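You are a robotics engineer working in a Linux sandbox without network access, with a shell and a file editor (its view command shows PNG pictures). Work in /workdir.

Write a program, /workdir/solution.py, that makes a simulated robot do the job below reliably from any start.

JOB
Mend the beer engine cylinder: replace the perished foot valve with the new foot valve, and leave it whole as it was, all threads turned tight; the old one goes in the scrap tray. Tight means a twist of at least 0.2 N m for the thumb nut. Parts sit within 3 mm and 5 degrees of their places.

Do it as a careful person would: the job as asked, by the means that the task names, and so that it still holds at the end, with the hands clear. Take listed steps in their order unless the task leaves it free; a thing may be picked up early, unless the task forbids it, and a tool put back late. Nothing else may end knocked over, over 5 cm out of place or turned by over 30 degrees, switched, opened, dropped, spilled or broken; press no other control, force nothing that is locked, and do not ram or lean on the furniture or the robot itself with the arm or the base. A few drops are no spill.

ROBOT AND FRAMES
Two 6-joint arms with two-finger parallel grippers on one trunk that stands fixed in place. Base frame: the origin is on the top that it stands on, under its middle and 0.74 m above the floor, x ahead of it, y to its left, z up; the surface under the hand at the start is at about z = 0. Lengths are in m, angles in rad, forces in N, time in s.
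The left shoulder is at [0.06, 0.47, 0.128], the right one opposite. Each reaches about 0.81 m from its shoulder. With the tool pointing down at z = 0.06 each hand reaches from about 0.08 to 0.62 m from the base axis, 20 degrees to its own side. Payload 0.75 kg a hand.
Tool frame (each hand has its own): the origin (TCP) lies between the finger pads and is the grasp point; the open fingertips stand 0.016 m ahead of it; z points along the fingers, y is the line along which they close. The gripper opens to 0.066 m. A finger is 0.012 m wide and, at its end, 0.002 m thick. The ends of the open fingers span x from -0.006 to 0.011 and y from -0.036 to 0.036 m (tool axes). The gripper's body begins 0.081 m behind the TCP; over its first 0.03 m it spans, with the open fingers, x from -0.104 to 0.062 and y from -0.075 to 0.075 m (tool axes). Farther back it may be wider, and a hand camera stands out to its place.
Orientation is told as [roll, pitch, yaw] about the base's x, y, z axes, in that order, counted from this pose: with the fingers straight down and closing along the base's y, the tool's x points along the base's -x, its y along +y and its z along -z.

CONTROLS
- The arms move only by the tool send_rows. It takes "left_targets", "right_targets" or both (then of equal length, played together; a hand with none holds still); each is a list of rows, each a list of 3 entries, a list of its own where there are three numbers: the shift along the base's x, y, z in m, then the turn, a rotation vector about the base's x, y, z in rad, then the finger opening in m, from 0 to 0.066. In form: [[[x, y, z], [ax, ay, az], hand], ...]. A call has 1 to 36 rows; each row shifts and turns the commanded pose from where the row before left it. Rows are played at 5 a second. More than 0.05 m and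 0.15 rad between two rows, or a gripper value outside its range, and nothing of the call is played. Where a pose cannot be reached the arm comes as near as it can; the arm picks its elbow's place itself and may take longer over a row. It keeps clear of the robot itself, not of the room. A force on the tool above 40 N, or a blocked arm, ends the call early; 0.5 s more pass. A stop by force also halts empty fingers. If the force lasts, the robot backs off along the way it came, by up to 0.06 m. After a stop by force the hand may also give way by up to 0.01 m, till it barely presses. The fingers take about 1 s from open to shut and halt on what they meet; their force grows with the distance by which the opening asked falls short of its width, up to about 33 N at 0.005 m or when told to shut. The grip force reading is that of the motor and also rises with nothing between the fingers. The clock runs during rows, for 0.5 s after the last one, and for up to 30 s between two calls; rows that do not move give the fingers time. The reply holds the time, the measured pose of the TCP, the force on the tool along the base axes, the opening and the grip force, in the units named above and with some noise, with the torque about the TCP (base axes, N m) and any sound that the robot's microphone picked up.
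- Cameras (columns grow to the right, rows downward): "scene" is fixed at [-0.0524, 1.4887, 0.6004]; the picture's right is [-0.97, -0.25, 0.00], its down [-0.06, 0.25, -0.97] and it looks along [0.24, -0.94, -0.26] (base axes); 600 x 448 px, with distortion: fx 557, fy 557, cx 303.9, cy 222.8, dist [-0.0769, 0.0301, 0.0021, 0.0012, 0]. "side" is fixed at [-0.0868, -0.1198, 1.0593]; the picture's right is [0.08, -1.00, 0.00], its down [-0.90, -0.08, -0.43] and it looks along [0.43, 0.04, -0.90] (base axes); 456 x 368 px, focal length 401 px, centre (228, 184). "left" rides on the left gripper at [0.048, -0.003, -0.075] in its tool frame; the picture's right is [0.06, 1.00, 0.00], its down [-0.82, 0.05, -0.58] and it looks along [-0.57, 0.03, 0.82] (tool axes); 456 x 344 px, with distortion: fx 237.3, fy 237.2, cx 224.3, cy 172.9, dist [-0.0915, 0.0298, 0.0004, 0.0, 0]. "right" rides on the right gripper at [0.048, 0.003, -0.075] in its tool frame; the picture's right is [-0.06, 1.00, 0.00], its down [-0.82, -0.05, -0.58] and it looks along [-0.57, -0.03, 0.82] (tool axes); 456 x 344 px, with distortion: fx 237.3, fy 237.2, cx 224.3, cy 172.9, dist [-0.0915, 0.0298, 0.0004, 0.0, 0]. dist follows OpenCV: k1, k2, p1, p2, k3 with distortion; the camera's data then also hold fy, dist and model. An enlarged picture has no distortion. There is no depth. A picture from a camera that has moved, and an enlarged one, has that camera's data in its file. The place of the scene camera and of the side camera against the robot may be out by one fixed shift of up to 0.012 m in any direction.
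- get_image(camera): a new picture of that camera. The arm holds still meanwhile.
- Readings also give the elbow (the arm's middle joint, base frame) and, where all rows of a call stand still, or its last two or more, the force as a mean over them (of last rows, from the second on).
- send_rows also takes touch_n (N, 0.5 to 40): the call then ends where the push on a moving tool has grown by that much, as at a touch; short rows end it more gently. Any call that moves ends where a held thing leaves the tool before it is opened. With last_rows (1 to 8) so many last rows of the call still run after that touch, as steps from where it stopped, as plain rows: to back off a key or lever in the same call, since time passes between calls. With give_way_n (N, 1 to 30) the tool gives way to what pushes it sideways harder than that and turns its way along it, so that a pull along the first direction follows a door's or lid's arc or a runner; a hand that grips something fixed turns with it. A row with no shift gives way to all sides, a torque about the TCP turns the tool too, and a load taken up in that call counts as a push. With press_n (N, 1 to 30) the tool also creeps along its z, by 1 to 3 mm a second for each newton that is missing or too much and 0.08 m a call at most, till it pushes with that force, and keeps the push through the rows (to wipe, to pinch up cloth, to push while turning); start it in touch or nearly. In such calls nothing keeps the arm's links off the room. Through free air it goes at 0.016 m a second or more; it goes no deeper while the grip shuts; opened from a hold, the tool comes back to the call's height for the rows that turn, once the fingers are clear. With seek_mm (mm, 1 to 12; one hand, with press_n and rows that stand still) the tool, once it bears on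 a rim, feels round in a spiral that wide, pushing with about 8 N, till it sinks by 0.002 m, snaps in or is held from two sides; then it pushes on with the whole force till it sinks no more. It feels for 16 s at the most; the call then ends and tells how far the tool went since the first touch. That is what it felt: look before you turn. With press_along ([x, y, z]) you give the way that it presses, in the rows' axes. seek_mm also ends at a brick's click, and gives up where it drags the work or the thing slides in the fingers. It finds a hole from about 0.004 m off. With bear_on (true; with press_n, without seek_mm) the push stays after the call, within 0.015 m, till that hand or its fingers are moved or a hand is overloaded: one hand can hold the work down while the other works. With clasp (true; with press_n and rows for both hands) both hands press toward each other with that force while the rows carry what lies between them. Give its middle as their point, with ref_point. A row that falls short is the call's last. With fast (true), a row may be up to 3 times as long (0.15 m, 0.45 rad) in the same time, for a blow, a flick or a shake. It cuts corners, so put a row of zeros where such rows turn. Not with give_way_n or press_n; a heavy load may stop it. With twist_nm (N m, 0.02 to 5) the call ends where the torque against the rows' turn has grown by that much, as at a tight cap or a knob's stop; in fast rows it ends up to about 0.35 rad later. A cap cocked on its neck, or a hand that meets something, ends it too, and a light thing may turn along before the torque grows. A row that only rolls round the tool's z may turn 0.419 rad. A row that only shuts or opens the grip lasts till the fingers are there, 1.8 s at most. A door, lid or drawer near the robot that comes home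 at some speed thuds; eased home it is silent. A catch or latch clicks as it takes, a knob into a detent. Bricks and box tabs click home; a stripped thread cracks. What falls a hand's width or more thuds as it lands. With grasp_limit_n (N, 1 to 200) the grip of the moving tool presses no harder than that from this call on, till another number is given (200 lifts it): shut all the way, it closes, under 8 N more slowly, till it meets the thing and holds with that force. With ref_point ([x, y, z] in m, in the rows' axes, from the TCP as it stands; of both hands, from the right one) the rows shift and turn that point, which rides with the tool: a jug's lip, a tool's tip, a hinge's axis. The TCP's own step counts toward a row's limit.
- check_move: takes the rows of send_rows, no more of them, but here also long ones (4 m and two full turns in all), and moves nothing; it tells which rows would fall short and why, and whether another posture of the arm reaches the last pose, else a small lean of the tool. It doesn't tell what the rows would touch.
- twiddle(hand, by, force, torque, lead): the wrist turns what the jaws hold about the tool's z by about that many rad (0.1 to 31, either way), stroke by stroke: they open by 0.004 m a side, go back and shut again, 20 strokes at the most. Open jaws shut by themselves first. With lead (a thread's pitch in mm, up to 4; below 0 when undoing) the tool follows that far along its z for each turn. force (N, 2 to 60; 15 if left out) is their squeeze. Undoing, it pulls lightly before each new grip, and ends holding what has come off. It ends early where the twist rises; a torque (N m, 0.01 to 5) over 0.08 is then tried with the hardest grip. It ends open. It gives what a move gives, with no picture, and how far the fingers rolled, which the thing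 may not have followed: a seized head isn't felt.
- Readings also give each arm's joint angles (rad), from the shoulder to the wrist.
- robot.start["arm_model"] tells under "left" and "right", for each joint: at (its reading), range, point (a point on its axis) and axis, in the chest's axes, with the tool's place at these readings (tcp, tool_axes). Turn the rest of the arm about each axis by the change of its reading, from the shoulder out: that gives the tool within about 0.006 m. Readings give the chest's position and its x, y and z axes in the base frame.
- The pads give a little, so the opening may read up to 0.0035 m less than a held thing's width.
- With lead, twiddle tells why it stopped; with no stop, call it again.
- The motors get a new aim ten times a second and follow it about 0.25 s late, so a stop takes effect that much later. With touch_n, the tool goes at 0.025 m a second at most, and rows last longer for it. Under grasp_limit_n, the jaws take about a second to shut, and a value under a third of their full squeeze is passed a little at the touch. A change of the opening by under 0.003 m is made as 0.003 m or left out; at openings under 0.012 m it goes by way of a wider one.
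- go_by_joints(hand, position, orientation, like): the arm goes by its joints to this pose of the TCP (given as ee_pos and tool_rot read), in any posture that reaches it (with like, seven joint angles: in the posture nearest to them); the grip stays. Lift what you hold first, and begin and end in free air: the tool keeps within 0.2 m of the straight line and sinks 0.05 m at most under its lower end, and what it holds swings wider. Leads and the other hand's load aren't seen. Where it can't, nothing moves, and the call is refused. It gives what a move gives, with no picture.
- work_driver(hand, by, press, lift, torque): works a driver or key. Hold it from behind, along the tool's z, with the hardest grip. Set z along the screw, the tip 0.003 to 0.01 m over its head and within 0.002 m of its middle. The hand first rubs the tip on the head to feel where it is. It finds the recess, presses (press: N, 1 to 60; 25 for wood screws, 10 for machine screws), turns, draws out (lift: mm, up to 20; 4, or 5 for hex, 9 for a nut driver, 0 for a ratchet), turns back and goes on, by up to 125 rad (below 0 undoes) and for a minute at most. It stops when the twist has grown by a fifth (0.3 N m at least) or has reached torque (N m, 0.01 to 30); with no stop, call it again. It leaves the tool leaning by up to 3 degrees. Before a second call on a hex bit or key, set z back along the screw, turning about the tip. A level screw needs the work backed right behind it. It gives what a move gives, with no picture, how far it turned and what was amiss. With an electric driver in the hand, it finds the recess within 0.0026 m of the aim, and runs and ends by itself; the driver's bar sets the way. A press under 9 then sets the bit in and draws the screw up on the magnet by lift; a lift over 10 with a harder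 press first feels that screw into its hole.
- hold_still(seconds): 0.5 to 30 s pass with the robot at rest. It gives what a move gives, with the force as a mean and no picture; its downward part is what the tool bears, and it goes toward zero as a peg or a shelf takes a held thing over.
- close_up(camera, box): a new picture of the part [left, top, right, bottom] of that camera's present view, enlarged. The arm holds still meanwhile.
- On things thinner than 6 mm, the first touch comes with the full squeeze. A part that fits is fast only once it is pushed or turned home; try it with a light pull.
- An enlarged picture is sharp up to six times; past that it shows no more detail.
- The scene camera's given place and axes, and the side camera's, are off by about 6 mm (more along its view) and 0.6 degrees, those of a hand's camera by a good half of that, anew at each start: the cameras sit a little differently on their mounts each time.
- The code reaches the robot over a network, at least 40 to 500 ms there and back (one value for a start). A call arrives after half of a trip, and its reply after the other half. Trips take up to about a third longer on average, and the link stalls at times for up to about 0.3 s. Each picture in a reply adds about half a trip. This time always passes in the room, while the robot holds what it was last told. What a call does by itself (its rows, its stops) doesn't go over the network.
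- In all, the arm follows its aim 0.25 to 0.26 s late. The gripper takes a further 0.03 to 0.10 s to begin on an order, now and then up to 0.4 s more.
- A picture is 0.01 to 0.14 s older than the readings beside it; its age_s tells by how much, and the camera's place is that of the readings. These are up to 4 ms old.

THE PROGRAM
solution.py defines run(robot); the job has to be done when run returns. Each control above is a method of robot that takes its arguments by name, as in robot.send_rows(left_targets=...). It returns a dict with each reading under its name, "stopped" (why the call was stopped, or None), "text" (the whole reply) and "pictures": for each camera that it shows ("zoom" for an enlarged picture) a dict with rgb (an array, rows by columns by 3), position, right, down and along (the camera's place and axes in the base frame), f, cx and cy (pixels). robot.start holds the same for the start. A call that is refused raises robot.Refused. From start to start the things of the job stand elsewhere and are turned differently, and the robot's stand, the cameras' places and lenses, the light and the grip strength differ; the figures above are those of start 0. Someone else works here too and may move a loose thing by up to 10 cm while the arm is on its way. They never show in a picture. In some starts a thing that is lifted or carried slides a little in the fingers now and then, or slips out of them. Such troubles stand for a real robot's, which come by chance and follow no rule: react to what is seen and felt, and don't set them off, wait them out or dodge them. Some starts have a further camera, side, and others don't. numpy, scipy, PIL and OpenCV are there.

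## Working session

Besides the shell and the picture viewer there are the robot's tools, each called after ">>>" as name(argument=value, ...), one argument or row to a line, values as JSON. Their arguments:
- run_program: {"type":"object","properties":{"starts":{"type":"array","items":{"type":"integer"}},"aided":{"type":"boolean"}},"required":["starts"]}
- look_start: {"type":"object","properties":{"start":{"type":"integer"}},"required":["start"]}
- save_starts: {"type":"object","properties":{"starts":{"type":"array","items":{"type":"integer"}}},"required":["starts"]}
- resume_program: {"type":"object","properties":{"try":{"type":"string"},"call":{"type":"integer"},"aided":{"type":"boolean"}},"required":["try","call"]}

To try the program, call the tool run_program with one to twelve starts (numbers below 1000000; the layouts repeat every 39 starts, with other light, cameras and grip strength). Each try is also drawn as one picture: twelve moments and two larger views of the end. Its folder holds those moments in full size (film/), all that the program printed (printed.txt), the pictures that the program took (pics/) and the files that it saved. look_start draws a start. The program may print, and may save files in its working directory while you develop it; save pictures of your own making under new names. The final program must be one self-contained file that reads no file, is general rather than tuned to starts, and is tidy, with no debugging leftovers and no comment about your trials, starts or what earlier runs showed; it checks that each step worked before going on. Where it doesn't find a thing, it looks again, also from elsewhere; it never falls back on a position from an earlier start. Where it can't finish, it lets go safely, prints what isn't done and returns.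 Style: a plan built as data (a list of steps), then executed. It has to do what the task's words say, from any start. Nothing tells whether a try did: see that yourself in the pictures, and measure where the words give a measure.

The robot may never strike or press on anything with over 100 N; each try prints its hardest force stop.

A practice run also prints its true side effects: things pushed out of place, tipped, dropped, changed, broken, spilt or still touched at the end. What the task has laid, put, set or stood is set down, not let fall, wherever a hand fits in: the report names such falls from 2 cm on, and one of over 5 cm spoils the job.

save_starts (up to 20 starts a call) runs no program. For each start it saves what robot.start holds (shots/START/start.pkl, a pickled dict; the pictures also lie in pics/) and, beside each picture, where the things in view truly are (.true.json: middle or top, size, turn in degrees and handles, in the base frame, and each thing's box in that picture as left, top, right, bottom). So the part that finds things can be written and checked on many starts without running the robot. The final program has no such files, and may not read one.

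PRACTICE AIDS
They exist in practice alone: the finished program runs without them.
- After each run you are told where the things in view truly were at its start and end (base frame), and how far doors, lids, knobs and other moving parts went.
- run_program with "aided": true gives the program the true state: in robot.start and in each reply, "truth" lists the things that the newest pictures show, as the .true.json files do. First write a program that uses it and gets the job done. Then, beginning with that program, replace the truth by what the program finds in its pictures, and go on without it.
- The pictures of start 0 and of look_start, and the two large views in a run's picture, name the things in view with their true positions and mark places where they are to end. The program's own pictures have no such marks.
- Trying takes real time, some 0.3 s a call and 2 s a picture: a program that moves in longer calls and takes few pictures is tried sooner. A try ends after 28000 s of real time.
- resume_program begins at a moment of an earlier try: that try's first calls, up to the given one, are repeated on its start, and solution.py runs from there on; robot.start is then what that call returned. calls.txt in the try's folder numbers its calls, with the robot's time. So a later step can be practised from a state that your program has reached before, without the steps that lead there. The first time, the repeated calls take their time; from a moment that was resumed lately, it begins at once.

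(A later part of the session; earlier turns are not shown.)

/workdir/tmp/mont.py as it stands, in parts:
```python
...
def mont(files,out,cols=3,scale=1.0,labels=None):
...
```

```bash
cd /workdir; cat src/b2_find.py src/c_parts.py src/d_arm.py
```

```text
def locate(view, solids, T, spread, others=(), keep=3):
    """Fit a part that is expected at T, within the covariance spread."""
    points, tangents = outline(view, solids, T, others, 7.0)
    if len(points) < 8:
        return Fit(T, np.zeros((6, 6)), 0.0, 0)
    J = leverage(view, points, drawn(view, points, tangents, T)[1], T)
    doubt = np.sqrt(np.einsum("ij,jk,ik->i", J, spread, J).max())
    starts = [T]
    if doubt > 1.5:
        starts += [found for found, _ in slide(view, solids, T, min(3 * doubt + 2, 70), others, keep)]
    reaches = (10, 8, 6, 4, 3, 2, 1.5) if doubt > 8 else (6, 4, 3, 2, 1.5, 1.5)
    fits = [refine(view, solids, start, T, spread, others, reaches) for start in starts]
    stiff = np.linalg.inv(spread)
    return max(fits, key=lambda fit: fit.share - 0.003 * step_between(T, fit.T) @ stiff @ step_between(T, fit.T))


# ---------------------------------------------------------------- the parts, each in its own axes with z from its foot

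ROD_Y, ROD_TOP = 0.05, 0.177
BASE = ([block(0.0447, 0.0778, 0.0, 0.008, "tb"), block(0.034, 0.063, 0.008, 0.034),
         Round(0.0329, 0.034, 0.0382, bore=0.029, drawn="t")]
        + [Round(0.003, 0.034, ROD_TOP, at=(0, y), drawn="s") for y in (-ROD_Y, ROD_Y)]
        + [Round(0.0038, 0.008, 0.0083, at=(x, y), drawn="t") for x in (-0.0373, 0.0373) for y in (-0.0702, 0.0702)])

SHAPES = {
    "barrel": [Round(0.028, 0.0, 0.115, bore=0.025, drawn="tbsi")],
    "piston": [Round(0.0245, 0.0, 0.02), Round(0.005, 0.02, 0.1515, drawn="s")],
    "cover": [block(0.029, 0.063, 0.006, 0.016), Round(0.0125, 0.016, 0.032, bore=0.006, drawn="t")],
    "nut": [Round(0.0127, 0.0, 0.014, bore=0.0035, drawn="t")],
}
SEATS = {"barrel": standing(0, 0, 0.04), "piston": standing(0, 0, 0.06), "cover": standing(0, 0, 0.149),
         "nut 1": standing(0, ROD_Y, 0.165), "nut 2": standing(0, -ROD_Y, 0.165)}

TIP_Z = 0.016


def fingers(opening, margin=0.0):
    """Both fingers in the tool's axes; with a margin, a cover for all that they may hide."""
    corners = np.array([(0.0088, -0.0001, 0.016), (-0.0013, -0.0001, 0.016), (0.0088, 0.0016, 0.016), (-0.0013, 0.0016, 0.016),
                        (0.0202, 0.0053, -0.041), (-0.0203, 0.0053, -0.041), (0.0202, 0.0267, -0.041), (-0.0203, 0.0267, -0.041)])
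    if margin:
        corners = np.vstack([corners, [(x, y, z) for x in (-0.026, 0.024) for y in (0.005, 0.03) for z in (-0.05, -0.07)]])
        corners = corners + margin * np.c_[np.sign(corners[:, 0]), np.tile([-1, -1, 1, 1], 4), np.ones(16)]
    return [Convex((corners + (0, opening / 2, 0)) * (1, side, 1), [(0, 1), (0, 2), (1, 5), (2, 6)]) for side in (-1, 1)]


# ---------------------------------------------------------------- the arm

JOINTS = [0, 1, 3, 4, 5, 6]
OPEN = 0.066


class Trouble(Exception):
    """A step did not work."""


class Chain:
    """The arm's joints as the readings have them."""

    def __init__(self, model, chest):
        self.at = np.array(model["at"])[JOINTS]
        self.axes = unit(np.array(model["axis"])[JOINTS])
        self.points = np.array(model["point"])[JOINTS] + chest
        self.limits = np.array(model["range"])[JOINTS]
        self.tool = pose(np.array(model["tcp"]) + chest, Rotation.from_matrix(np.array(model["tool_axes"]).T).as_matrix())

    def frames(self, q):
        """Each joint's axis, a point on it, and the tool's pose."""
        T, axes, points = np.eye(4), [], []
        for axis, point, R in zip(self.axes, self.points, rot(self.axes * (q - self.at)[:, None])):
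            axes.append(T[:3, :3] @ axis)
            points.append(apply(T, point))
            T = T @ pose(point - R @ point, R)
        return np.array(axes), np.array(points), T @ self.tool

    def jacobian(self, q):
        axes, points, tool = self.frames(q)
        return np.vstack([np.cross(axes, tool[:3, 3] - points).T, axes.T])

    def solve(self, goal):
        """Joint angles for a tool pose with the elbow up, or None where they don't reach it with room to spare."""
        away = (goal[:3, 3] - 0.2 * goal[:3, 2] - self.points[0])[:2]
        heading = np.arctan2(away[1], away[0])
        q = np.array([heading * self.axes[0, 2], 0, 1.5, 0, 1.6, wrap(tool_angles(goal)[0] - heading) * self.axes[5, 2]])
        for _ in range(40):
            miss = gap_between(self.frames(q)[2], goal)
            if np.abs(miss).max() < 1e-4:
                q[5] = wrap(q[5])
                return q if (q > self.limits[:, 0] + 0.05).all() and (q < self.limits[:, 1] - 0.05).all() else None
            J = self.jacobian(q)
            q = q + np.clip(np.linalg.solve(J.T @ J + 1e-5 * np.eye(6), J.T @ miss), -0.4, 0.4)
        return None


def gap_between(A, B):
    """The shift and turn in the base's axes that take A to B."""
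    return np.r_[B[:3, 3] - A[:3, 3], rotvec(B[:3, :3] @ A[:3, :3].T)]


def tool_axes(yaw, lean=(0.0, 0.0)):
    return rot((lean[0], lean[1], 0.0)) @ rot(UP * yaw) @ TOOL_DOWN


def tool_angles(T):
    """The yaw and lean for which tool_axes gives T's axes."""
    across = np.cross(-UP, T[:3, 2])
    lean = unit(across) * np.arctan2(np.linalg.norm(across), -T[2, 2])
    return yaw_of(rot(-lean) @ T[:3, :3] @ TOOL_DOWN), lean[:2]


class Calibration:
    """What lies between the readings and the truth, fitted to the hand camera's sights of the base and the fingers.

    Its numbers: 6 joint offsets, 4 joints' give under weight, the arm's stand (3), the tool on the wrist (5),
    the camera on the tool (6), and the base on the bench (3).
    """

    MEAN = np.r_[np.zeros(6), np.array([0.0, 0.1, 0.9, 0.3]) * DEG, np.zeros(17)]
    SPREAD = np.r_[0.02, 0.015, 0.015, 0.05, 0.03, 0.05, np.array([0.1, 0.2, 0.3, 0.3]) * DEG, 0.001, 0.003, 0.003,
                   0.0007, 0.0007, 0.001, 0.003, 0.003, [0.004] * 3, [0.006] * 3, 0.02, 0.02, 0.1]
    MOUNT, BENCH = slice(18, 24), slice(24, 27)

    def __init__(self, chain):
        self.chain, self.x = chain, self.MEAN.copy()
        self.cov = np.diag(self.SPREAD ** 2)
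        self.guess = np.eye(4)
        self.sights, self.finger_sights = [], []

    @property
    def base(self):
        x, y, yaw = self.x[self.BENCH]
        return self.guess @ standing(x, y, 0, yaw)

    @property
    def mount(self):
        return nudged(np.eye(4), self.x[self.MOUNT])

    def levers(self, q, load):
        """The first 18 numbers' ways of moving the tool, as twists in the base's axes."""
        axes, points, tool = self.chain.frames(q)
        weights = [(1, 0.8, (points[1] + points[2]) / 2), (2, 0.6, (points[2] + points[4]) / 2),
                   (4, 0.4, (points[4] + points[5]) / 2), (5, 0.5, apply(tool, (-0.008, 0, -0.1))),
                   (5, load, apply(tool, (0, 0, 0.03)))]
        torque = [sum(np.cross(at - points[j], -9.81 * mass * UP) @ axes[j] for link, mass, at in weights if link >= j)
                  for j in range(1, 5)]
        turns = np.vstack([np.cross(points, axes).T, axes.T])
        return np.hstack([turns, turns[:, 1:5] * torque, adjoint(pose(points[1]))[:, 2:5], adjoint(tool)[:, :5]])

    def error(self, levers):
        """The motion that takes a read pose to the true one."""
        x, E = self.x, np.eye(4)
        stages = [levers[:, 10:13] @ x[10:13]]
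        stages += [levers[:, j] * x[j] + (levers[:, 5 + j] * x[5 + j] if 1 <= j <= 4 else 0) for j in range(6)]
        for twist in stages + [levers[:, 13:18] @ x[13:18]]:
            shift, turn = twist[:3], twist[3:]
            E = E @ pose(shift + np.cross(turn, shift) / 2 + np.cross(turn, np.cross(turn, shift)) / 6, rot(turn))
        return E

    def expect(self, told, levers):
        """The base in the camera's axes, and how the numbers move it."""
        T = inv(self.error(levers) @ told @ self.mount) @ self.base
        return T, np.hstack([-adjoint(inv(self.base)) @ levers, -adjoint(inv(T)), np.eye(6)[:, [0, 1, 5]]])

    @staticmethod
    def wobble(T, size=1.0):
        """The covariance, in the axes of a part at T, of what the numbers can't describe."""
        A = adjoint(inv(T) @ pose((0, 0, 0.05)))
        return A @ np.diag((size * np.array([0.0004] * 3 + [0.002] * 3)) ** 2) @ A.T

    def solve(self):
        for _ in range(2):
            H = np.diag(self.SPREAD ** -2.0)
            g = H @ (self.MEAN - self.x)
            for k, (told, levers, fit) in enumerate(self.sights):
                T, J = self.expect(told, levers)
                newest = k == len(self.sights) - 1
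                info = np.linalg.solve(np.eye(6) + fit.info @ self.wobble(T, 0.25 if newest else 1.0), fit.info)
                miss = step_between(T, fit.T)
                if not newest and k > 1:
                    info = info / (1 + miss @ info @ miss / 40)
                H += J.T @ info @ J
                g += J.T @ info @ miss
            for nominal, fit in self.finger_sights:
                T = inv(nominal @ self.mount)
                J = -adjoint(inv(T))
                H[self.MOUNT, self.MOUNT] += J.T @ fit.info @ J
                g[self.MOUNT] += J.T @ fit.info @ step_between(T, fit.T)
            self.cov = np.linalg.inv(H)
            self.x = self.x + self.cov @ g


class Arm:
    """The left arm, moved and measured in true poses."""

    def __init__(self, robot):
        self.robot, self.reply = robot, robot.start
        self.chain = Chain(robot.start["arm_model"]["left"], np.array(robot.start["chest position"]))
        self.cal = Calibration(self.chain)
        self.asked, self.load, self.aim = OPEN, 0.0, -UP
        self.play = np.array([0.006, 0.008, 0.008, 0.0025, 0.0025, 0.004])
        self.lag, self.way = np.zeros(6), np.zeros(6)

    @property
    def q(self):
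        return np.array(self.reply["left_joint angles"])[JOINTS]

    @property
    def read(self):
        return pose(self.reply["left_ee_pos"], Rotation.from_euler("xyz", self.reply["left_tool_rot"]).as_matrix() @ TOOL_DOWN)

    @property
    def tool(self):
        return self.cal.error(self.cal.levers(self.q, self.load)) @ self.read

    @property
    def opening(self):
        return self.reply["left_opening"]

    @property
    def force(self):
        return np.array(self.reply.get("left_mean force", self.reply["left_ft_force"]))

    def call(self, control, **arguments):
        self.reply = getattr(self.robot, control)(**arguments)
        return self.reply["stopped"]

    def rows(self, steps, **options):
        """Play rows of shift and turn; returns why they stopped early, if they did."""
        for first in range(0, len(steps), 36):
            rows = [[[float(v) for v in s[:3]], [float(v) for v in s[3:]], float(self.asked)] for s in steps[first:first + 36]]
            stopped = self.call("send_rows", left_targets=rows, **options)
            if stopped:
                if "now the measured" in stopped:
                    self.aim = self.read[:3, 2]
                return stopped
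            for step in steps[first:first + 36]:
                self.aim = rot(step[3:]) @ self.aim
        return None

    def grip(self, opening, **options):
        self.asked = float(np.clip(opening, 0, OPEN))
        self.rows([np.zeros(6)] * 2, **options)
        return self.opening

    def reading_for(self, goal):
        """The pose and joint angles that are read when the tool is truly at goal."""
        read, q = goal, self.q
        for _ in range(2):
            q = self.chain.solve(read)
            if q is None:
                return None, None
            read = inv(self.cal.error(self.cal.levers(q, self.load))) @ goal
        return read, q

    def reaches(self, goal):
        return self.reading_for(goal)[0] is not None

    def take_up(self, change):
        """What the joints' commands need beyond a change of their angles to get through their friction."""
        way = np.sign(change)
        moving = np.abs(change) > (0.0004, 0.0004, 0.0004, 0.001, 0.001, 0.002)
        return moving * way * np.maximum(self.play - way * self.lag, 0.0007)

    def note_lag(self, asked, moved):
        """Follow where each joint stands in its dead band, and learn the band's width from reversals."""
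        self.lag = self.lag + asked - moved
        for j in np.flatnonzero(np.abs(moved) > 0.0015):
            way = np.sign(moved[j])
            if way == -self.way[j] and abs(moved[j]) < 0.03:
                self.play[j] = np.clip(self.play[j] + 0.2 * (way * self.lag[j] - self.play[j]), 0.001, 0.016)
            self.way[j], self.lag[j] = way, way * self.play[j]
        self.lag = np.clip(self.lag, -2 * self.play, 2 * self.play)

    def go(self, goal, speed=0.15, free=True, **options):
        """One straight move; free says that nothing is in touch."""
        start, q0 = self.read, self.q
        if np.abs(gap_between(self.tool, goal) / (0.02, 0.02, 0.02, 0.1, 0.1, 0.1)).max() < 1:
            end, q1 = inv(self.cal.error(self.cal.levers(q0, self.load))) @ goal, None
        else:
            end, q1 = self.reading_for(goal)
            if end is None:
                raise Trouble("the arm does not reach there")
        (yaw0, lean0), (yaw1, lean1) = tool_angles(start), tool_angles(end)
        turn = wrap(yaw1 - yaw0)
        if q1 is not None:
            whole = (q1[5] - q0[5]) * self.chain.axes[5, 2] + (q1[0] - q0[0]) * self.chain.axes[0, 2]
            turn += 2 * np.pi * np.round((whole - turn) / (2 * np.pi))
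        shift = end[:3, 3] - start[:3, 3]
        n = int(np.ceil(max(np.linalg.norm(shift) / (speed / 5), np.hypot(turn, np.linalg.norm(lean1 - lean0)) / 0.125, 1)))
        path = [pose(start[:3, 3] + shift * s, tool_axes(yaw0 + turn * s, lean0 + (lean1 - lean0) * s)) for s in np.linspace(0, 1, n + 1)]
        steps = [gap_between(a, b) for a, b in zip(path, path[1:])]
        J = self.chain.jacobian(q0)
        change = np.linalg.solve(J, steps[0]) * n
        extra = self.take_up(change)
        steps[0] = steps[0] + J @ extra
        stopped = self.rows(steps, **options)
        if q1 is None and free and not stopped:
            self.note_lag(change + extra, np.linalg.solve(J, gap_between(start, self.read)))
        else:
            last = change if q1 is None else np.linalg.solve(self.chain.jacobian(self.q), steps[-1]) * min(n, 3)
            self.lag = np.clip(self.lag + last + extra * (q1 is None), -self.play, self.play)
            self.way = np.where(np.abs(last) > 2 * self.play, np.sign(last), 0)
        return stopped

    def miss(self, goal, point=(0, 0, TIP_Z)):
        """How far a point that rides with the tool is from where goal would have it."""
        return apply(goal, point) - apply(self.tool, point)

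    def trim(self, goal, point):
        """Bring the point over its goal with the wrist alone, whose joints have the least friction."""
        J, start = self.chain.jacobian(self.q), self.read
        lever = np.vstack([(J[:3] + np.cross(J[3:].T, self.tool[:3, :3] @ point).T)[:2], J[5]])
        change = np.zeros(6)
        change[3:] = np.linalg.solve(lever[:, 3:], np.r_[self.miss(goal, point)[:2], gap_between(self.tool, goal)[5]])
        asked = np.clip(change, -0.03, 0.03) + self.take_up(change)
        stopped = self.rows([J @ asked])
        self.note_lag(asked, np.linalg.solve(J, gap_between(start, self.read)))
        return stopped

    def settle(self, goal, within=0.0004, point=(0, 0, TIP_Z), speed=0.15, height=0.0015):
        """Go to goal and correct until the point is over its place."""
        for attempt in range(8):
            miss, turn = self.miss(goal, point), gap_between(self.tool, goal)[3:]
            if attempt < 4 and (np.hypot(*miss[:2]) > 0.002 or abs(miss[2]) > height or np.hypot(*turn[:2]) > 0.9 * DEG):
                stopped = self.go(goal, speed)
            elif np.hypot(*miss[:2]) > within or abs(turn[2]) > 0.002 + 8 * within:
                stopped = self.trim(goal, point)
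            else:
                return
            if stopped:
                raise Trouble("the arm met something: " + stopped)

    def roll(self, angle, shift=(0, 0, 0), rate=0.41, **options):
        """Turn the wrist alone; a positive angle turns clockwise, seen from above."""
        n = int(np.ceil(abs(angle) / rate))
        return self.rows([np.r_[np.array(shift) / n, self.aim * angle / n]] * n, **options)

    def take_aim(self, goal):
        """Go to goal by an absolute order, after which the commanded way of the tool's z is known."""
        read, q = self.reading_for(goal)
        self.call("go_by_joints", hand="left", position=read[:3, 3].tolist(), like=np.insert(q, 2, 0.0).tolist(),
                  orientation=Rotation.from_matrix(read[:3, :3] @ TOOL_DOWN).as_euler("xyz").tolist())
        self.aim = read[:3, 2]


class Eye:
    """The left hand's camera."""

    def __init__(self, arm):
        self.arm = arm
        self.lens = View(arm.robot.start["pictures"]["left"])
        self.mounts = [inv(arm.read) @ self.lens.told]

    @property
    def nominal(self):
        return nudged(self.mounts[0], np.median([step_between(self.mounts[0], m) for m in self.mounts], 0))

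    @property
    def mount(self):
        return self.nominal @ self.arm.cal.mount

    def picture(self, points=None, margin=12):
        """A picture, enlarged to these points if there are any; its .T is the camera's true pose."""
        arm = self.arm
        if points is None:
            view = View(arm.robot.get_image(camera="left")["pictures"]["left"])
        else:
            pixels = self.lens.project(apply(inv(arm.tool @ self.mount), points))
            size = np.array([self.lens.width, self.lens.height])
            lo, hi = np.clip(pixels.min(0) - margin, 0, size), np.clip(pixels.max(0) + margin, 0, size)
            half = size / 2 * np.clip(((hi - lo) / size).max(), 1 / 5.5, 1)
            middle = np.clip((lo + hi) / 2, half, size - half)
            box = [int(round(v)) for v in (*(middle - half), *(middle + half))]
            view = View(arm.robot.close_up(camera="left", box=box)["pictures"]["zoom"])
        if len(self.mounts) < 15:
            self.mounts.append(inv(arm.read) @ view.told)
        view.levers = arm.cal.levers(arm.q, arm.load)
        view.hand = (fingers(arm.opening, 0.0007), inv(self.mount))
        return self.placed(view)

    def placed(self, view):
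        view.T = self.arm.cal.error(view.levers) @ view.told @ self.arm.cal.mount
        return view
```

```bash
cd /workdir; cat tmp/dev0.py; cat tmp/mk.sh tmp/lib.sh; cat tmp/t10.py
```

```text
import pickle
np.set_printoptions(precision=4,suppress=True,linewidth=170)
LOG=open('log.txt','w')
def log(*a): print(*a,file=LOG,flush=True)
def mm(v): return (np.array(v)*1000).round(1)
def dg(v): return np.degrees(v).round(1)
def show(arm,tag=''):
    r=arm.reply; T=inv(arm.cal.base)@arm.tool; y,l=tool_angles(T)
    log(f"{tag} t={r['time']:.0f} p={mm(T[:3,3])} yaw={dg(y)} lean={dg(l)} F={r['left_ft_force']} o={mm(arm.opening)} {r['stopped'] or ''}")
def extra(arm): log('   TEXT:',' | '.join(l for l in arm.reply['text'].split('\n') if not l.startswith(('left_','right_','chest','time'))))
def truth(r,W,only=("valve","barrel","piston","cover","nut")):
    for t in r.get('truth') or []:
        if any(w in t['name'] for w in only) and 'spindle' not in t['name'] and 'centre' in t: log('     ',t['name'],mm(apply(inv(W),t['centre'])),t['size'],'yaw',t['yaw'],'tilt',t['tilt'])
def peek(arm,name,P=None,half=0.08,cam='scene'):
    v=View(arm.robot.start['pictures'][cam] if cam in arm.robot.start.get('pictures',{}) and 'arm_model' in arm.robot.start else arm.start['pictures'][cam])
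    P=apply(arm.tool,(0,0,0.02)) if P is None else P
    c=apply(inv(v.told),P); u=v.project(c)[0]; w=half*v.f[0]/c[2]
    r=arm.robot.close_up(camera=cam,box=[int(max(0,u[0]-1.33*w)),int(max(0,u[1]-w)),int(min(v.width,u[0]+1.33*w)),int(min(v.height,u[1]+w))])
    cv2.imwrite(name+'.png',r['pictures']['zoom']['rgb'][:,:,::-1]); pickle.dump((r['pictures']['zoom'],r.get('truth')),open(name+'.pkl','wb')); return r
def overlay(view,items,others=(),scale=1.5):
    im=cv2.resize(np.ascontiguousarray(view.rgb[:,:,::-1]),None,fx=scale,fy=scale,interpolation=cv2.INTER_CUBIC)
    for k,(solids,T) in enumerate(items):
        P,t=outline(view,solids,T,list(others)+[it for j,it in enumerate(items) if j!=k])
        for u in view.project(apply(T,P)) if len(P) else []:
            cv2.circle(im,tuple(((u+0.5)*scale-0.5).round().astype(int)),1,[(0,255,0),(255,0,255),(255,255,0),(0,0,255)][k%4],-1)
    return im
def keepview(view,name,**k):
    cv2.imwrite(name+'.png',view.rgb[:,:,::-1]); d={a:b for a,b in view.__dict__.items() if a not in('slopes','hand')}; pickle.dump((d,k),open(name+'.pkl','wb'))
def moved(solids,T):
    import copy
    out=[]
    for s in solids:
        if isinstance(s,Round): out.append(Round(s.radius,s.z0+T[2,3],s.z1+T[2,3],s.bore,s.at+T[:2,3],s.drawn))
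        else: out.append(Convex(apply(T,s.corners),s.lines))
    return out
def whole(names): return BASE+[s for n in names for s in moved(SHAPES[n.split()[0]],SEATS[n])]
def sight(arm,eye,names,tag,others=()):
    cal=arm.cal; M=whole(names)
    pts=apply(cal.base,[(x,y,z) for x,y,z in [(a*.045,b*.078,0) for a in(-1,1) for b in(-1,1)]+[(0,b*.063,.18) for b in(-1,1)]])
    v=eye.picture(pts,25 if len(cal.sights)<2 else 8)
    T,J=cal.expect(v.told,v.levers); o=[v.hand]+[(s,inv(eye.mount)@H) for s,H in others]
    f=locate(v,M,T,J@cal.cov@J.T+cal.wobble(T,2),o)
    st=step_between(inv(T)@inv(eye.mount),inv(f.T)@inv(eye.mount))
    log(tag,'sight share',round(f.share,2),f.count,'tool surprise',mm(st[:3]),dg(st[3:]))
    cv2.imwrite(tag+'_o.png',overlay(v,[(M,f.T)],o))
    if f.share>0.4: cal.sights.append((v.told,v.levers,f)); cal.solve()
    keepview(eye.placed(v),tag,base=cal.base,mount=eye.mount,opening=arm.opening)
    return v
def fingercal(arm,eye,tag):
    cal=arm.cal
    v=eye.picture(apply(arm.tool,[(0.01,s*(arm.opening/2+0.008),z) for s in(-1,1) for z in (0.016,-0.012)]),15)
    T=inv(eye.mount); A=adjoint(inv(T))
    f=locate(v,fingers(arm.opening),T,A@cal.cov[cal.MOUNT,cal.MOUNT]@A.T+cal.wobble(T,.5))
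    log(tag,'fingers',round(f.share,2),f.count,mm(step_between(T,f.T)[:3]),dg(step_between(T,f.T)[3:]))
    cv2.imwrite(tag+'_o.png',overlay(v,[(fingers(arm.opening),f.T)]))
    cal.finger_sights.append((eye.nominal,f)); cal.solve()
def look_pose(target,R,dist,lean=18):
    return pose(np.array(target)-R@(np.array([0.048,-0.003,-0.075])+dist*np.array([-np.sin(lean*DEG),0,np.cos(lean*DEG)])),R)
def at(arm,x,y,z,yaw,lean=(0,0)): return arm.cal.base@pose((x,y,z),tool_axes(yaw*DEG,np.array(lean)*DEG))
def save_state(arm,eye,name,**k):
    r=arm.robot; arm.robot=None
    sl=[(eye.lens,eye.lens.slopes)]; eye.lens.slopes={}
    def plain(o):
        if isinstance(o,(Arm,Eye,Chain,Calibration,View,Fit)): return {'__c':type(o).__name__,**{a:plain(b) for a,b in o.__dict__.items() if a not in('arm',)}}
        if isinstance(o,(list,tuple)): return type(o)(plain(x) for x in o)
        return o
    pickle.dump((plain(arm),plain(eye),k),open(name+'.state','wb')); arm.robot=r; log('STATE',name,'time',arm.reply['time'])
def load_state(robot,path):
    def real(o):
        if isinstance(o,dict) and '__c' in o:
            x=object.__new__(globals()[o['__c']]); x.__dict__.update({a:real(b) for a,b in o.items() if a!='__c'}); return x
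        if isinstance(o,(list,tuple)): return type(o)(real(x) for x in o)
        return o
    a,e,k=pickle.load(open(path,'rb')); arm,eye=real(a),real(e); arm.robot=robot; eye.arm=arm
    return arm,eye,k
def begin(robot):
    arm=Arm(robot); eye=Eye(arm); cal=arm.cal; arm.start={'pictures':{k:dict(v) for k,v in robot.start['pictures'].items()}}
    t={t['name']:t for t in robot.start['truth'] if 'centre' in t}['top cover']
    cal.guess=standing(*t['centre'][:2],0,(t['yaw']+90)*DEG); arm.W=cal.guess.copy()
    names=list(SEATS); c=apply(cal.base,(0,0,0.05))
    for k,(yaw,pitch,d) in enumerate([(-45,-5,0.34),(20,-12,0.32),(-50,-22,0.31),(-110,-10,0.33)]):
        G=look_pose(c,rot(UP*yaw*DEG)@rot((0,pitch*DEG,0))@TOOL_DOWN,d); arm.go(G); sight(arm,eye,names,f's{k}')
        if k==2: arm.grip(0.035); arm.go(G@pose((0.12,0,-0.08))); fingercal(arm,eye,'fc'); arm.asked=OPEN
    log('cal',dg(cal.x[:10]),mm(cal.x[13:16]),mm(cal.x[18:21]),dg(cal.x[21:24]),mm(cal.x[24:26]),dg(cal.x[26]))
    return arm,eye
def yawnow(arm): return dg(tool_angles(inv(arm.cal.base)@arm.tool)[0])
def crude_take(arm,G,opening,up,tag):
    top=G.copy(); top[2,3]=max(0.25,arm.tool[2,3]); here=arm.tool; here[2,3]=top[2,3]; arm.asked=opening
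    arm.go(here); arm.go(top); arm.settle(pose((0,0,0.03))@G,0.001); arm.settle(G,0.0007,speed=0.05); show(arm,tag+' at')
    arm.grip(0); show(arm,'shut'); 
    for i in range(3): arm.rows([np.r_[0,0,0.003,0,0,0]]*2+[np.zeros(6)]*2); log('    pull',mm(arm.tool[2,3]),arm.force.round(1))
    arm.go(pose((0,0,up))@G,0.06); show(arm,'lifted'); arm.call('hold_still',seconds=0.6); log('    mean',arm.force)
def crude_put(arm,xy,z,yaw,opening,tag):
    G=pose((*xy,z),rot(UP*(yaw*DEG-tool_angles(arm.tool)[0]))@arm.tool[:3,:3]); top=G.copy(); top[2,3]=arm.tool[2,3]
    arm.go(top); arm.go(pose((0,0,0.012))@G); arm.go(pose((0,0,0.006))@G,0.05); arm.go(pose((0,0,-0.004))@G,0.02); show(arm,tag+' down')
    arm.grip(opening); show(arm,'let go'); top[2,3]=max(0.22,z+0.06); arm.go(top); return G
def shoot(arm,eye,c,half,yaw,pitch,d,tag,hz=None):
    hz=half if hz is None else hz
    G=look_pose(c,rot(UP*yaw*DEG)@rot((0,pitch*DEG,0))@TOOL_DOWN,d)
    if not arm.reaches(G): log('no reach',tag); return
    h=max(0.27,G[2,3]); a=arm.tool; a[2,3]=max(a[2,3],h); b=G.copy(); b[2,3]=h
    arm.go(a); arm.go(b); arm.go(G)
    v=eye.picture(np.array(c)+np.array([(x*half,y*half,z*hz) for x in(-1,1) for y in(-1,1) for z in (-1,1)]),3); keepview(v,tag,base=arm.cal.base,c=c)
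def loadview(path):
    d,k=pickle.load(open(path,'rb')); v=object.__new__(View); v.__dict__.update(d); v.slopes={}; return v,k
cat src/a_geom.py src/b_view.py src/b2_find.py src/c_parts.py src/d_arm.py tmp/dev0.py $1 > solution.py; python3 -m py_compile solution.py
cat src/a_geom.py src/b_view.py src/b2_find.py src/c_parts.py src/d_arm.py > tmp/_lib.py; sed "s#^LOG=open.*#LOG=None#" tmp/dev0.py >> tmp/_lib.py; cat $1 >> tmp/_lib.py; python3 tmp/_lib.py
def score(v,M,T,others=()):
    P,t=outline(v,M,T,others,3.0)
    if len(P)==0: return 0,0
    px,n=drawn(v,P,t,T); s=v.contrast(px[:,None],n[:,None],0.8)[:,0]
    return (s/(s+0.1)).sum(),len(P)
def tune(model,d,data,keys,span=0.004,n=17,base=0.2):
    for k in keys:
        vals=d[k]+np.linspace(-span,span,n); sc=[]
        for val in vals:
            M=model({**d,k:val}); r=np.array([score(v,M,T,o) for v,T,o in data]).sum(0); sc.append(r[0]-base*r[1])
        d[k]=round(float(vals[np.argmax(sc)]),5)
    return d
import sys; sys.path.insert(0,'tmp')
R17='runs/017_start3/'
def cage(d): return [Round(0.028,0,d['h1'],drawn='tb'),Round(d['r2'],d['h1'],d['h2'],drawn='tb'),Round(d['r3'],d['h2'],d['h3'],drawn='ts')]+[Round(d['rh'],0.0259,0.026,at=(d['rc']*np.cos(a),d['rc']*np.sin(a)),drawn='t') for a in np.arange(6)*np.pi/3]
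def valve(d): return [Round(d['rs'],0.001,d['z0'],drawn='s'),Round(0.014,d['z0'],d['z1']),Round(d['rk'],d['z1'],d['zk']),Round(d['rt'],d['zk'],0.034,drawn='t')]
def nut(d): return [Round(d['rc'],0,d['z0'],drawn='bs'),Round(d['r'],d['z0'],0.014,bore=d['b'],drawn='tbsi')]
def piston(d): return [Round(0.0245,d['c'],d['z0'],drawn='tbs'),Round(0.0245,d['z0'],d['z1'],drawn='ts'),Round(0.0245,d['z1'],d['z2'],drawn='ts'),Round(d['r'],d['z2'],d['zt'],drawn='s'),Round(d['rt'],d['zt'],0.152,drawn='t')]
def cover(d): return [block(0.029,0.063,0.006,0.016),Round(d['rb'],0.016,0.032,bore=d['b'],drawn='tis')]+[Round(d['rh'],0.0159,0.016,at=(0,y),drawn='t') for y in(-.05,.05)]+[Round(d['rx'],0.016,d['zx'],at=(x,0),drawn='t') for x in(-d['x'],d['x'])]
def barrel(d): return [Round(0.028,0,0.115,bore=d['b'],drawn='tbsi')]
jobs={'cage':(cage,dict(h1=.006,r2=.0245,h2=.012,r3=.0195,h3=.0245,rh=.003,rc=.012),'cage2','p_cage',(0.403,0.153),np.arange(0,60,10)),
'valve':(valve,dict(rs=.004,z0=.016,z1=.021,rk=.0065,zk=.033,rt=.0055),'new0','p_new',(0.226,0.297),[0]),
'nut':(nut,dict(rc=.007,z0=.004,r=.0127,b=.0033),'nut0','p_nut',(0.401,0.282),[0]),
'piston':(piston,dict(c=.0015,z0=.007,z1=.017,z2=.0225,r=.005,zt=.1505,rt=.0035),'piston0','p_piston',(0.132,0.206),[0]),
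'cover':(cover,dict(rb=.0125,b=.0058,rh=.0037,rx=.0043,zx=.02,x=.02),'cover0','p_cover',(0.195,0.038),[1]),
'barrel':(barrel,dict(b=.025),'barrel0',None,(0.297,0.429),[0])}
for name,(model,d,h,s,xy,yaws) in jobs.items():
    v,_=loadview(R17+h+'.pkl'); views=[(v,v.T,np.diag(np.array([.003,.003,.0003,.002,.002,.1])**2))]
    if s: w=View(pickle.load(open(R17+s+'.pkl','rb'))[0]); views.append((w,w.told,np.diag(np.array([.012,.012,.012,.005,.005,.1])**2)))
    Ts=[]
    for v,C,sp in views:
        Ts.append(max([locate(v,model(d),inv(C)@standing(*xy,0,y*DEG),sp) for y in yaws],key=lambda f:f.share).T)
    for it in range(3):
        d=tune(model,d,[(v[0],T,()) for v,T in zip(views,Ts)],list(d),span=[.002,.001,.0005][it],n=21)
        fs=[refine(v,model(d),T,inv(C)@standing(*xy,0,yaw_of(C@T)),sp) for (v,C,sp),T in zip(views,Ts)]; Ts=[f.T for f in fs]
    print(name,{k:round(x*1000,2) for k,x in d.items()},[round(f.share,2) for f in fs],mm((views[0][1]@Ts[0])[:3,3]))
    for k,((v,C,sp),T) in enumerate(zip(views,Ts)): cv2.imwrite(f'tmp/o_{name}{k}.png',overlay(v,[(model(d),T)],scale=1.0))
```

```bash
cd /workdir; cat tmp/e13.py; cat tmp/t11.py; cat tmp/e11.py | head -80; cat tmp/mont.py
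```

```text
def run(robot):
    arm,eye,_=load_state(robot,'/workdir/runs/016_start3/G.state'); B=arm.cal.base; arm.reply=robot.start; arm.asked=OPEN
    data=[]; cmd=[None]; rows0=arm.rows
    def rows(steps,**k):
        q0=arm.q; st=rows0(steps,**k)
        if cmd[0] is not None:
            for s in steps: cmd[0]=pose(cmd[0][:3,3]+s[:3],rot(s[3:])@cmd[0][:3,:3])
            data.append((q0,arm.q,cmd[0],arm.read,np.array(steps),st)); pickle.dump(data,open('cmd.pkl','wb'))
        return st
    arm.rows=rows
    G=pose((0.3,0.3,0.27),tool_axes(-0.8)); cmd[0]=arm.reading_for(G)[0]; arm.take_aim(G); data.append((arm.q,arm.q,cmd[0],arm.read,np.zeros((1,6)),None))
    arm.rows([np.zeros(6)]*2)
    rng=np.random.default_rng(0)
    for k in range(50):
        a=rng.uniform(-1.3,0.1); r=rng.uniform(0.17,0.47); G=pose((0.06+r*np.cos(a),0.47+r*np.sin(a),rng.uniform(0.22,0.3)),tool_axes(rng.uniform(-2,0.5),rng.normal(size=2)*0.05))
        if arm.reaches(G): arm.go(G,0.18)
    arm.go(pose((0.3,0.3,0.27),tool_axes(-0.8))); del arm.rows
    save_state(arm,eye,'I')
import json
def truths(k):
    out={}
    for cam in('side','scene','left'):
        for t in (lambda j: j if isinstance(j,list) else j.get('things',j))(json.load(open(f'shots/{k}/pics/000_{cam}.true.json'))):
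            t['centre']=t.get('centre',t.get('top'))
            if t['centre']: out.setdefault(t['name'],[]).append(t)
    return out
acc=[];acc2=[]
for k in range(39):
    s=pickle.load(open(f'shots/{k}/start.pkl','rb')); t=truths(k); c=t['top cover'][0]; W=standing(*c['centre'][:2],0,(c['yaw']+90)*DEG)
    lf=min(t.get('leaflet',[c]),key=lambda l:abs(l['centre'][1]-0.2)); tr=t.get('scrap tray',[c])[0]; nv=t.get('foot valve',[c])[0]
    r=lambda p:round(np.hypot(p[0]-.06,p[1]-.47),2)
    if k>9: print(k,*mm(c['centre'][:2]).astype(int),int(c['yaw']+90),r(c['centre']),'L',*mm(apply(inv(W),lf['centre']))[:2].astype(int),int(lf['yaw']-c['yaw']),'T',*mm(apply(inv(W),tr['centre']))[:2].astype(int),r(tr['centre']),'V',*mm(apply(inv(W),nv['centre']))[:2].astype(int),r(nv['centre']))
    v=View(s['pictures']['side'])
    for F,A in((W,acc),(standing(0.27,0.18),acc2)):
        g=np.stack(np.meshgrid(np.arange(0.4,-0.4,-0.0016),np.arange(0.4,-0.35,-0.0016)),-1)[...,::-1].reshape(-1,2)
        u=v.project(apply(inv(v.told)@F,np.c_[g,0*g[:,0]+0.01])).astype(np.float32).reshape(-1,500,2)
        im=cv2.remap(v.rgb,u[...,0],u[...,1],cv2.INTER_LINEAR).astype(float); A.append(im/im.mean()*90)
print(lf)
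cv2.imwrite('tmp/m.png',np.hstack([np.median(acc,0),np.median(acc2,0),acc2[5],acc2[18]])[:,:,::-1].clip(0,255))
def run(robot):
    arm,eye,_=load_state(robot,'/workdir/runs/013_start3/F.state'); B=arm.cal.base; arm.reply=robot.start; arm.asked=0.054
    show(arm); log(robot.start['text'][-300:])
    peek(arm,'p0',apply(B,(0,0,0.16)),0.08); peek(arm,'p0s',apply(B,(0,0,0.17)),0.08,'side')
    log(arm.tool, arm.reply['right_ee_pos'])
    # right hand as a camera
    for k,(p,o) in enumerate([((0.33,-0.12,0.21),(0,0,0))]):
        R=rot((82*DEG+0*DEG,0,0))@rot(UP*90*DEG)@TOOL_DOWN
        R=rot((110*DEG,0,0))@rot(UP*90*DEG)@TOOL_DOWN
        try: robot.go_by_joints(hand='right',position=list(p),orientation=Rotation.from_matrix(R@TOOL_DOWN).as_euler('xyz').tolist())
        except Exception as e: log(e)
        pic=robot.get_image(camera='right')['pictures']['right']; cv2.imwrite('r0.png',pic['rgb'][:,:,::-1])
        v=View(pic); c=apply(inv(v.told),apply(B,(0,0,0.17))); u=v.project(c)[0]; w=0.1*v.f[0]/c[2]
        r=robot.close_up(camera='right',box=[int(max(0,u[0]-1.33*w)),int(max(0,u[1]-w)),int(min(v.width,u[0]+1.33*w)),int(min(v.height,u[1]+w))])
        cv2.imwrite('r1.png',r['pictures']['zoom']['rgb'][:,:,::-1])
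import sys,cv2,numpy as np
def mont(files,out,cols=3,scale=1.0,labels=None):
    ims=[]
    for k,f in enumerate(files):
        im=cv2.imread(f) if isinstance(f,str) else f
        if im is None: im=np.zeros((344,456,3),np.uint8)
        im=cv2.resize(im,None,fx=scale,fy=scale,interpolation=cv2.INTER_AREA if scale<1 else cv2.INTER_CUBIC)
        lab=labels[k] if labels else (f[-30:] if isinstance(f,str) else str(k))
        cv2.putText(im,lab,(3,12),0,0.4,(0,255,255),1)
        ims.append(im)
    h=max(i.shape[0] for i in ims);w=max(i.shape[1] for i in ims)
    rows=(len(ims)+cols-1)//cols
    M=np.zeros((rows*h,cols*w,3),np.uint8)
    for k,i in enumerate(ims):
        M[k//cols*h:k//cols*h+i.shape[0],k%cols*w:k%cols*w+i.shape[1]]=i
    cv2.imwrite(out,M)
if __name__=='__main__':
    mont(sys.argv[4:],sys.argv[1],int(sys.argv[2]),float(sys.argv[3]))
```

View /workdir/start0/pics/000_side.png

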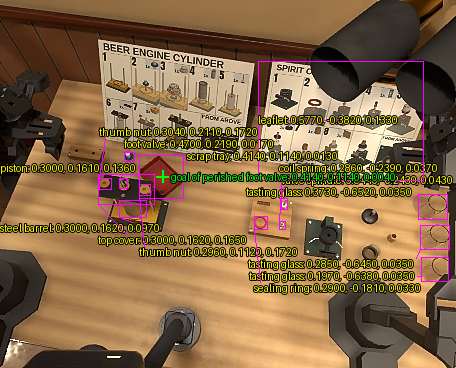

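View /workdir/start0/pics/000_left.png

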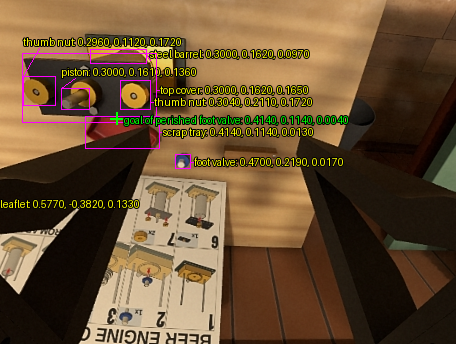

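View /workdir/start0/pics/000_scene.png

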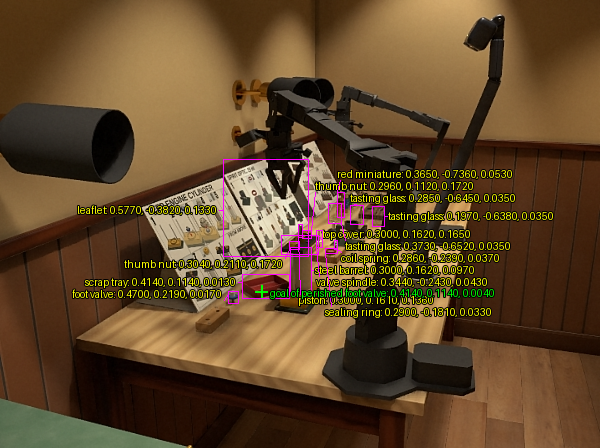

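```bash
cd /workdir; cat > tmp/t12.py <<'EOF'
import json,sys
sys.path.insert(0,'tmp')
from mont import mont
ims=[];ims2=[]
for k in range(39):
    s=pickle.load(open(f'shots/{k}/start.pkl','rb'))
    if k<14: print(k,np.round(s['left_ee_pos'],3),np.round(s['left_tool_rot'],2),list(s['pictures']),np.round(s['pictures']['scene']['position'],2),np.round(s['arm_model']['left']['point'][0],3))
    ims.append(s['pictures']['left']['rgb'][:,:,::-1].copy())
mont(ims[:20],'tmp/m.png',5,0.7)
print(sum('side' in pickle.load(open(f'shots/{k}/start.pkl','rb'))['pictures'] for k in range(39)))
EOF
sh tmp/lib.sh tmp/t12.py
```

```text
0 [0.294 0.299 0.333] [ 0.01  0.01 -0.  ] ['scene', 'right', 'left', 'side'] [-0.05  1.49  0.6 ] [ 0.06   0.47  -0.048]
1 [0.269 0.322 0.366] [0.01 0.01 0.  ] ['scene', 'right', 'left', 'side'] [0.06 0.8  0.58] [ 0.06   0.47  -0.048]
2 [0.289 0.304 0.333] [0.01 0.01 0.  ] ['scene', 'right', 'left', 'side'] [-0.42  0.6   0.38] [ 0.06   0.47  -0.048]
3 [0.27  0.321 0.333] [ 0.01  0.01 -0.  ] ['scene', 'right', 'left', 'side'] [ 0.03 -0.95  0.48] [ 0.06   0.47  -0.048]
4 [0.28  0.381 0.333] [0.01 0.02 0.  ] ['scene', 'right', 'left', 'side'] [-0.38 -0.75  0.43] [ 0.06   0.47  -0.048]
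5 [0.301 0.293 0.357] [ 0.01  0.02 -0.  ] ['scene', 'right', 'left', 'side'] [-0.63 -0.81  0.72] [ 0.06   0.47  -0.048]
6 [0.313 0.279 0.332] [ 0.01  0.02 -0.  ] ['scene', 'right', 'left', 'side'] [-0.31 -0.7   0.6 ] [ 0.06   0.47  -0.048]
7 [0.28  0.346 0.333] [ 0.01  0.01 -0.  ] ['scene', 'right', 'left', 'side'] [-0.73  0.85  0.61] [ 0.06   0.47  -0.048]
8 [0.309 0.404 0.333] [0.   0.02 0.  ] ['scene', 'right', 'left', 'side'] [ 0.13 -0.88  0.54] [ 0.06   0.47  -0.048]
9 [0.245 0.339 0.372] [ 0.01  0.01 -0.  ] ['scene', 'right', 'left', 'side'] [-0.61 -0.97  0.6 ] [ 0.06   0.47  -0.048]
10 [0.307 0.379 0.333] [ 0.01  0.02 -0.  ] ['scene', 'right', 'left', 'side'] [-0.39  0.47  0.42] [ 0.06   0.47  -0.048]
11 [0.279 0.313 0.333] [ 0.01  0.01 -0.  ] ['scene', 'right', 'left', 'side'] [-0.41 -0.62  0.58] [ 0.06   0.47  -0.048]
12 [0.296 0.457 0.333] [ 0.    0.02 -0.  ] ['scene', 'right', 'left', 'side'] [-0.08  0.83  0.45] [ 0.06   0.47  -0.048]
13 [0.306 0.412 0.332] [0.   0.02 0.  ] ['scene', 'right', 'left', 'side'] [-0.01  1.2   0.64] [ 0.06   0.47  -0.048]
39
```

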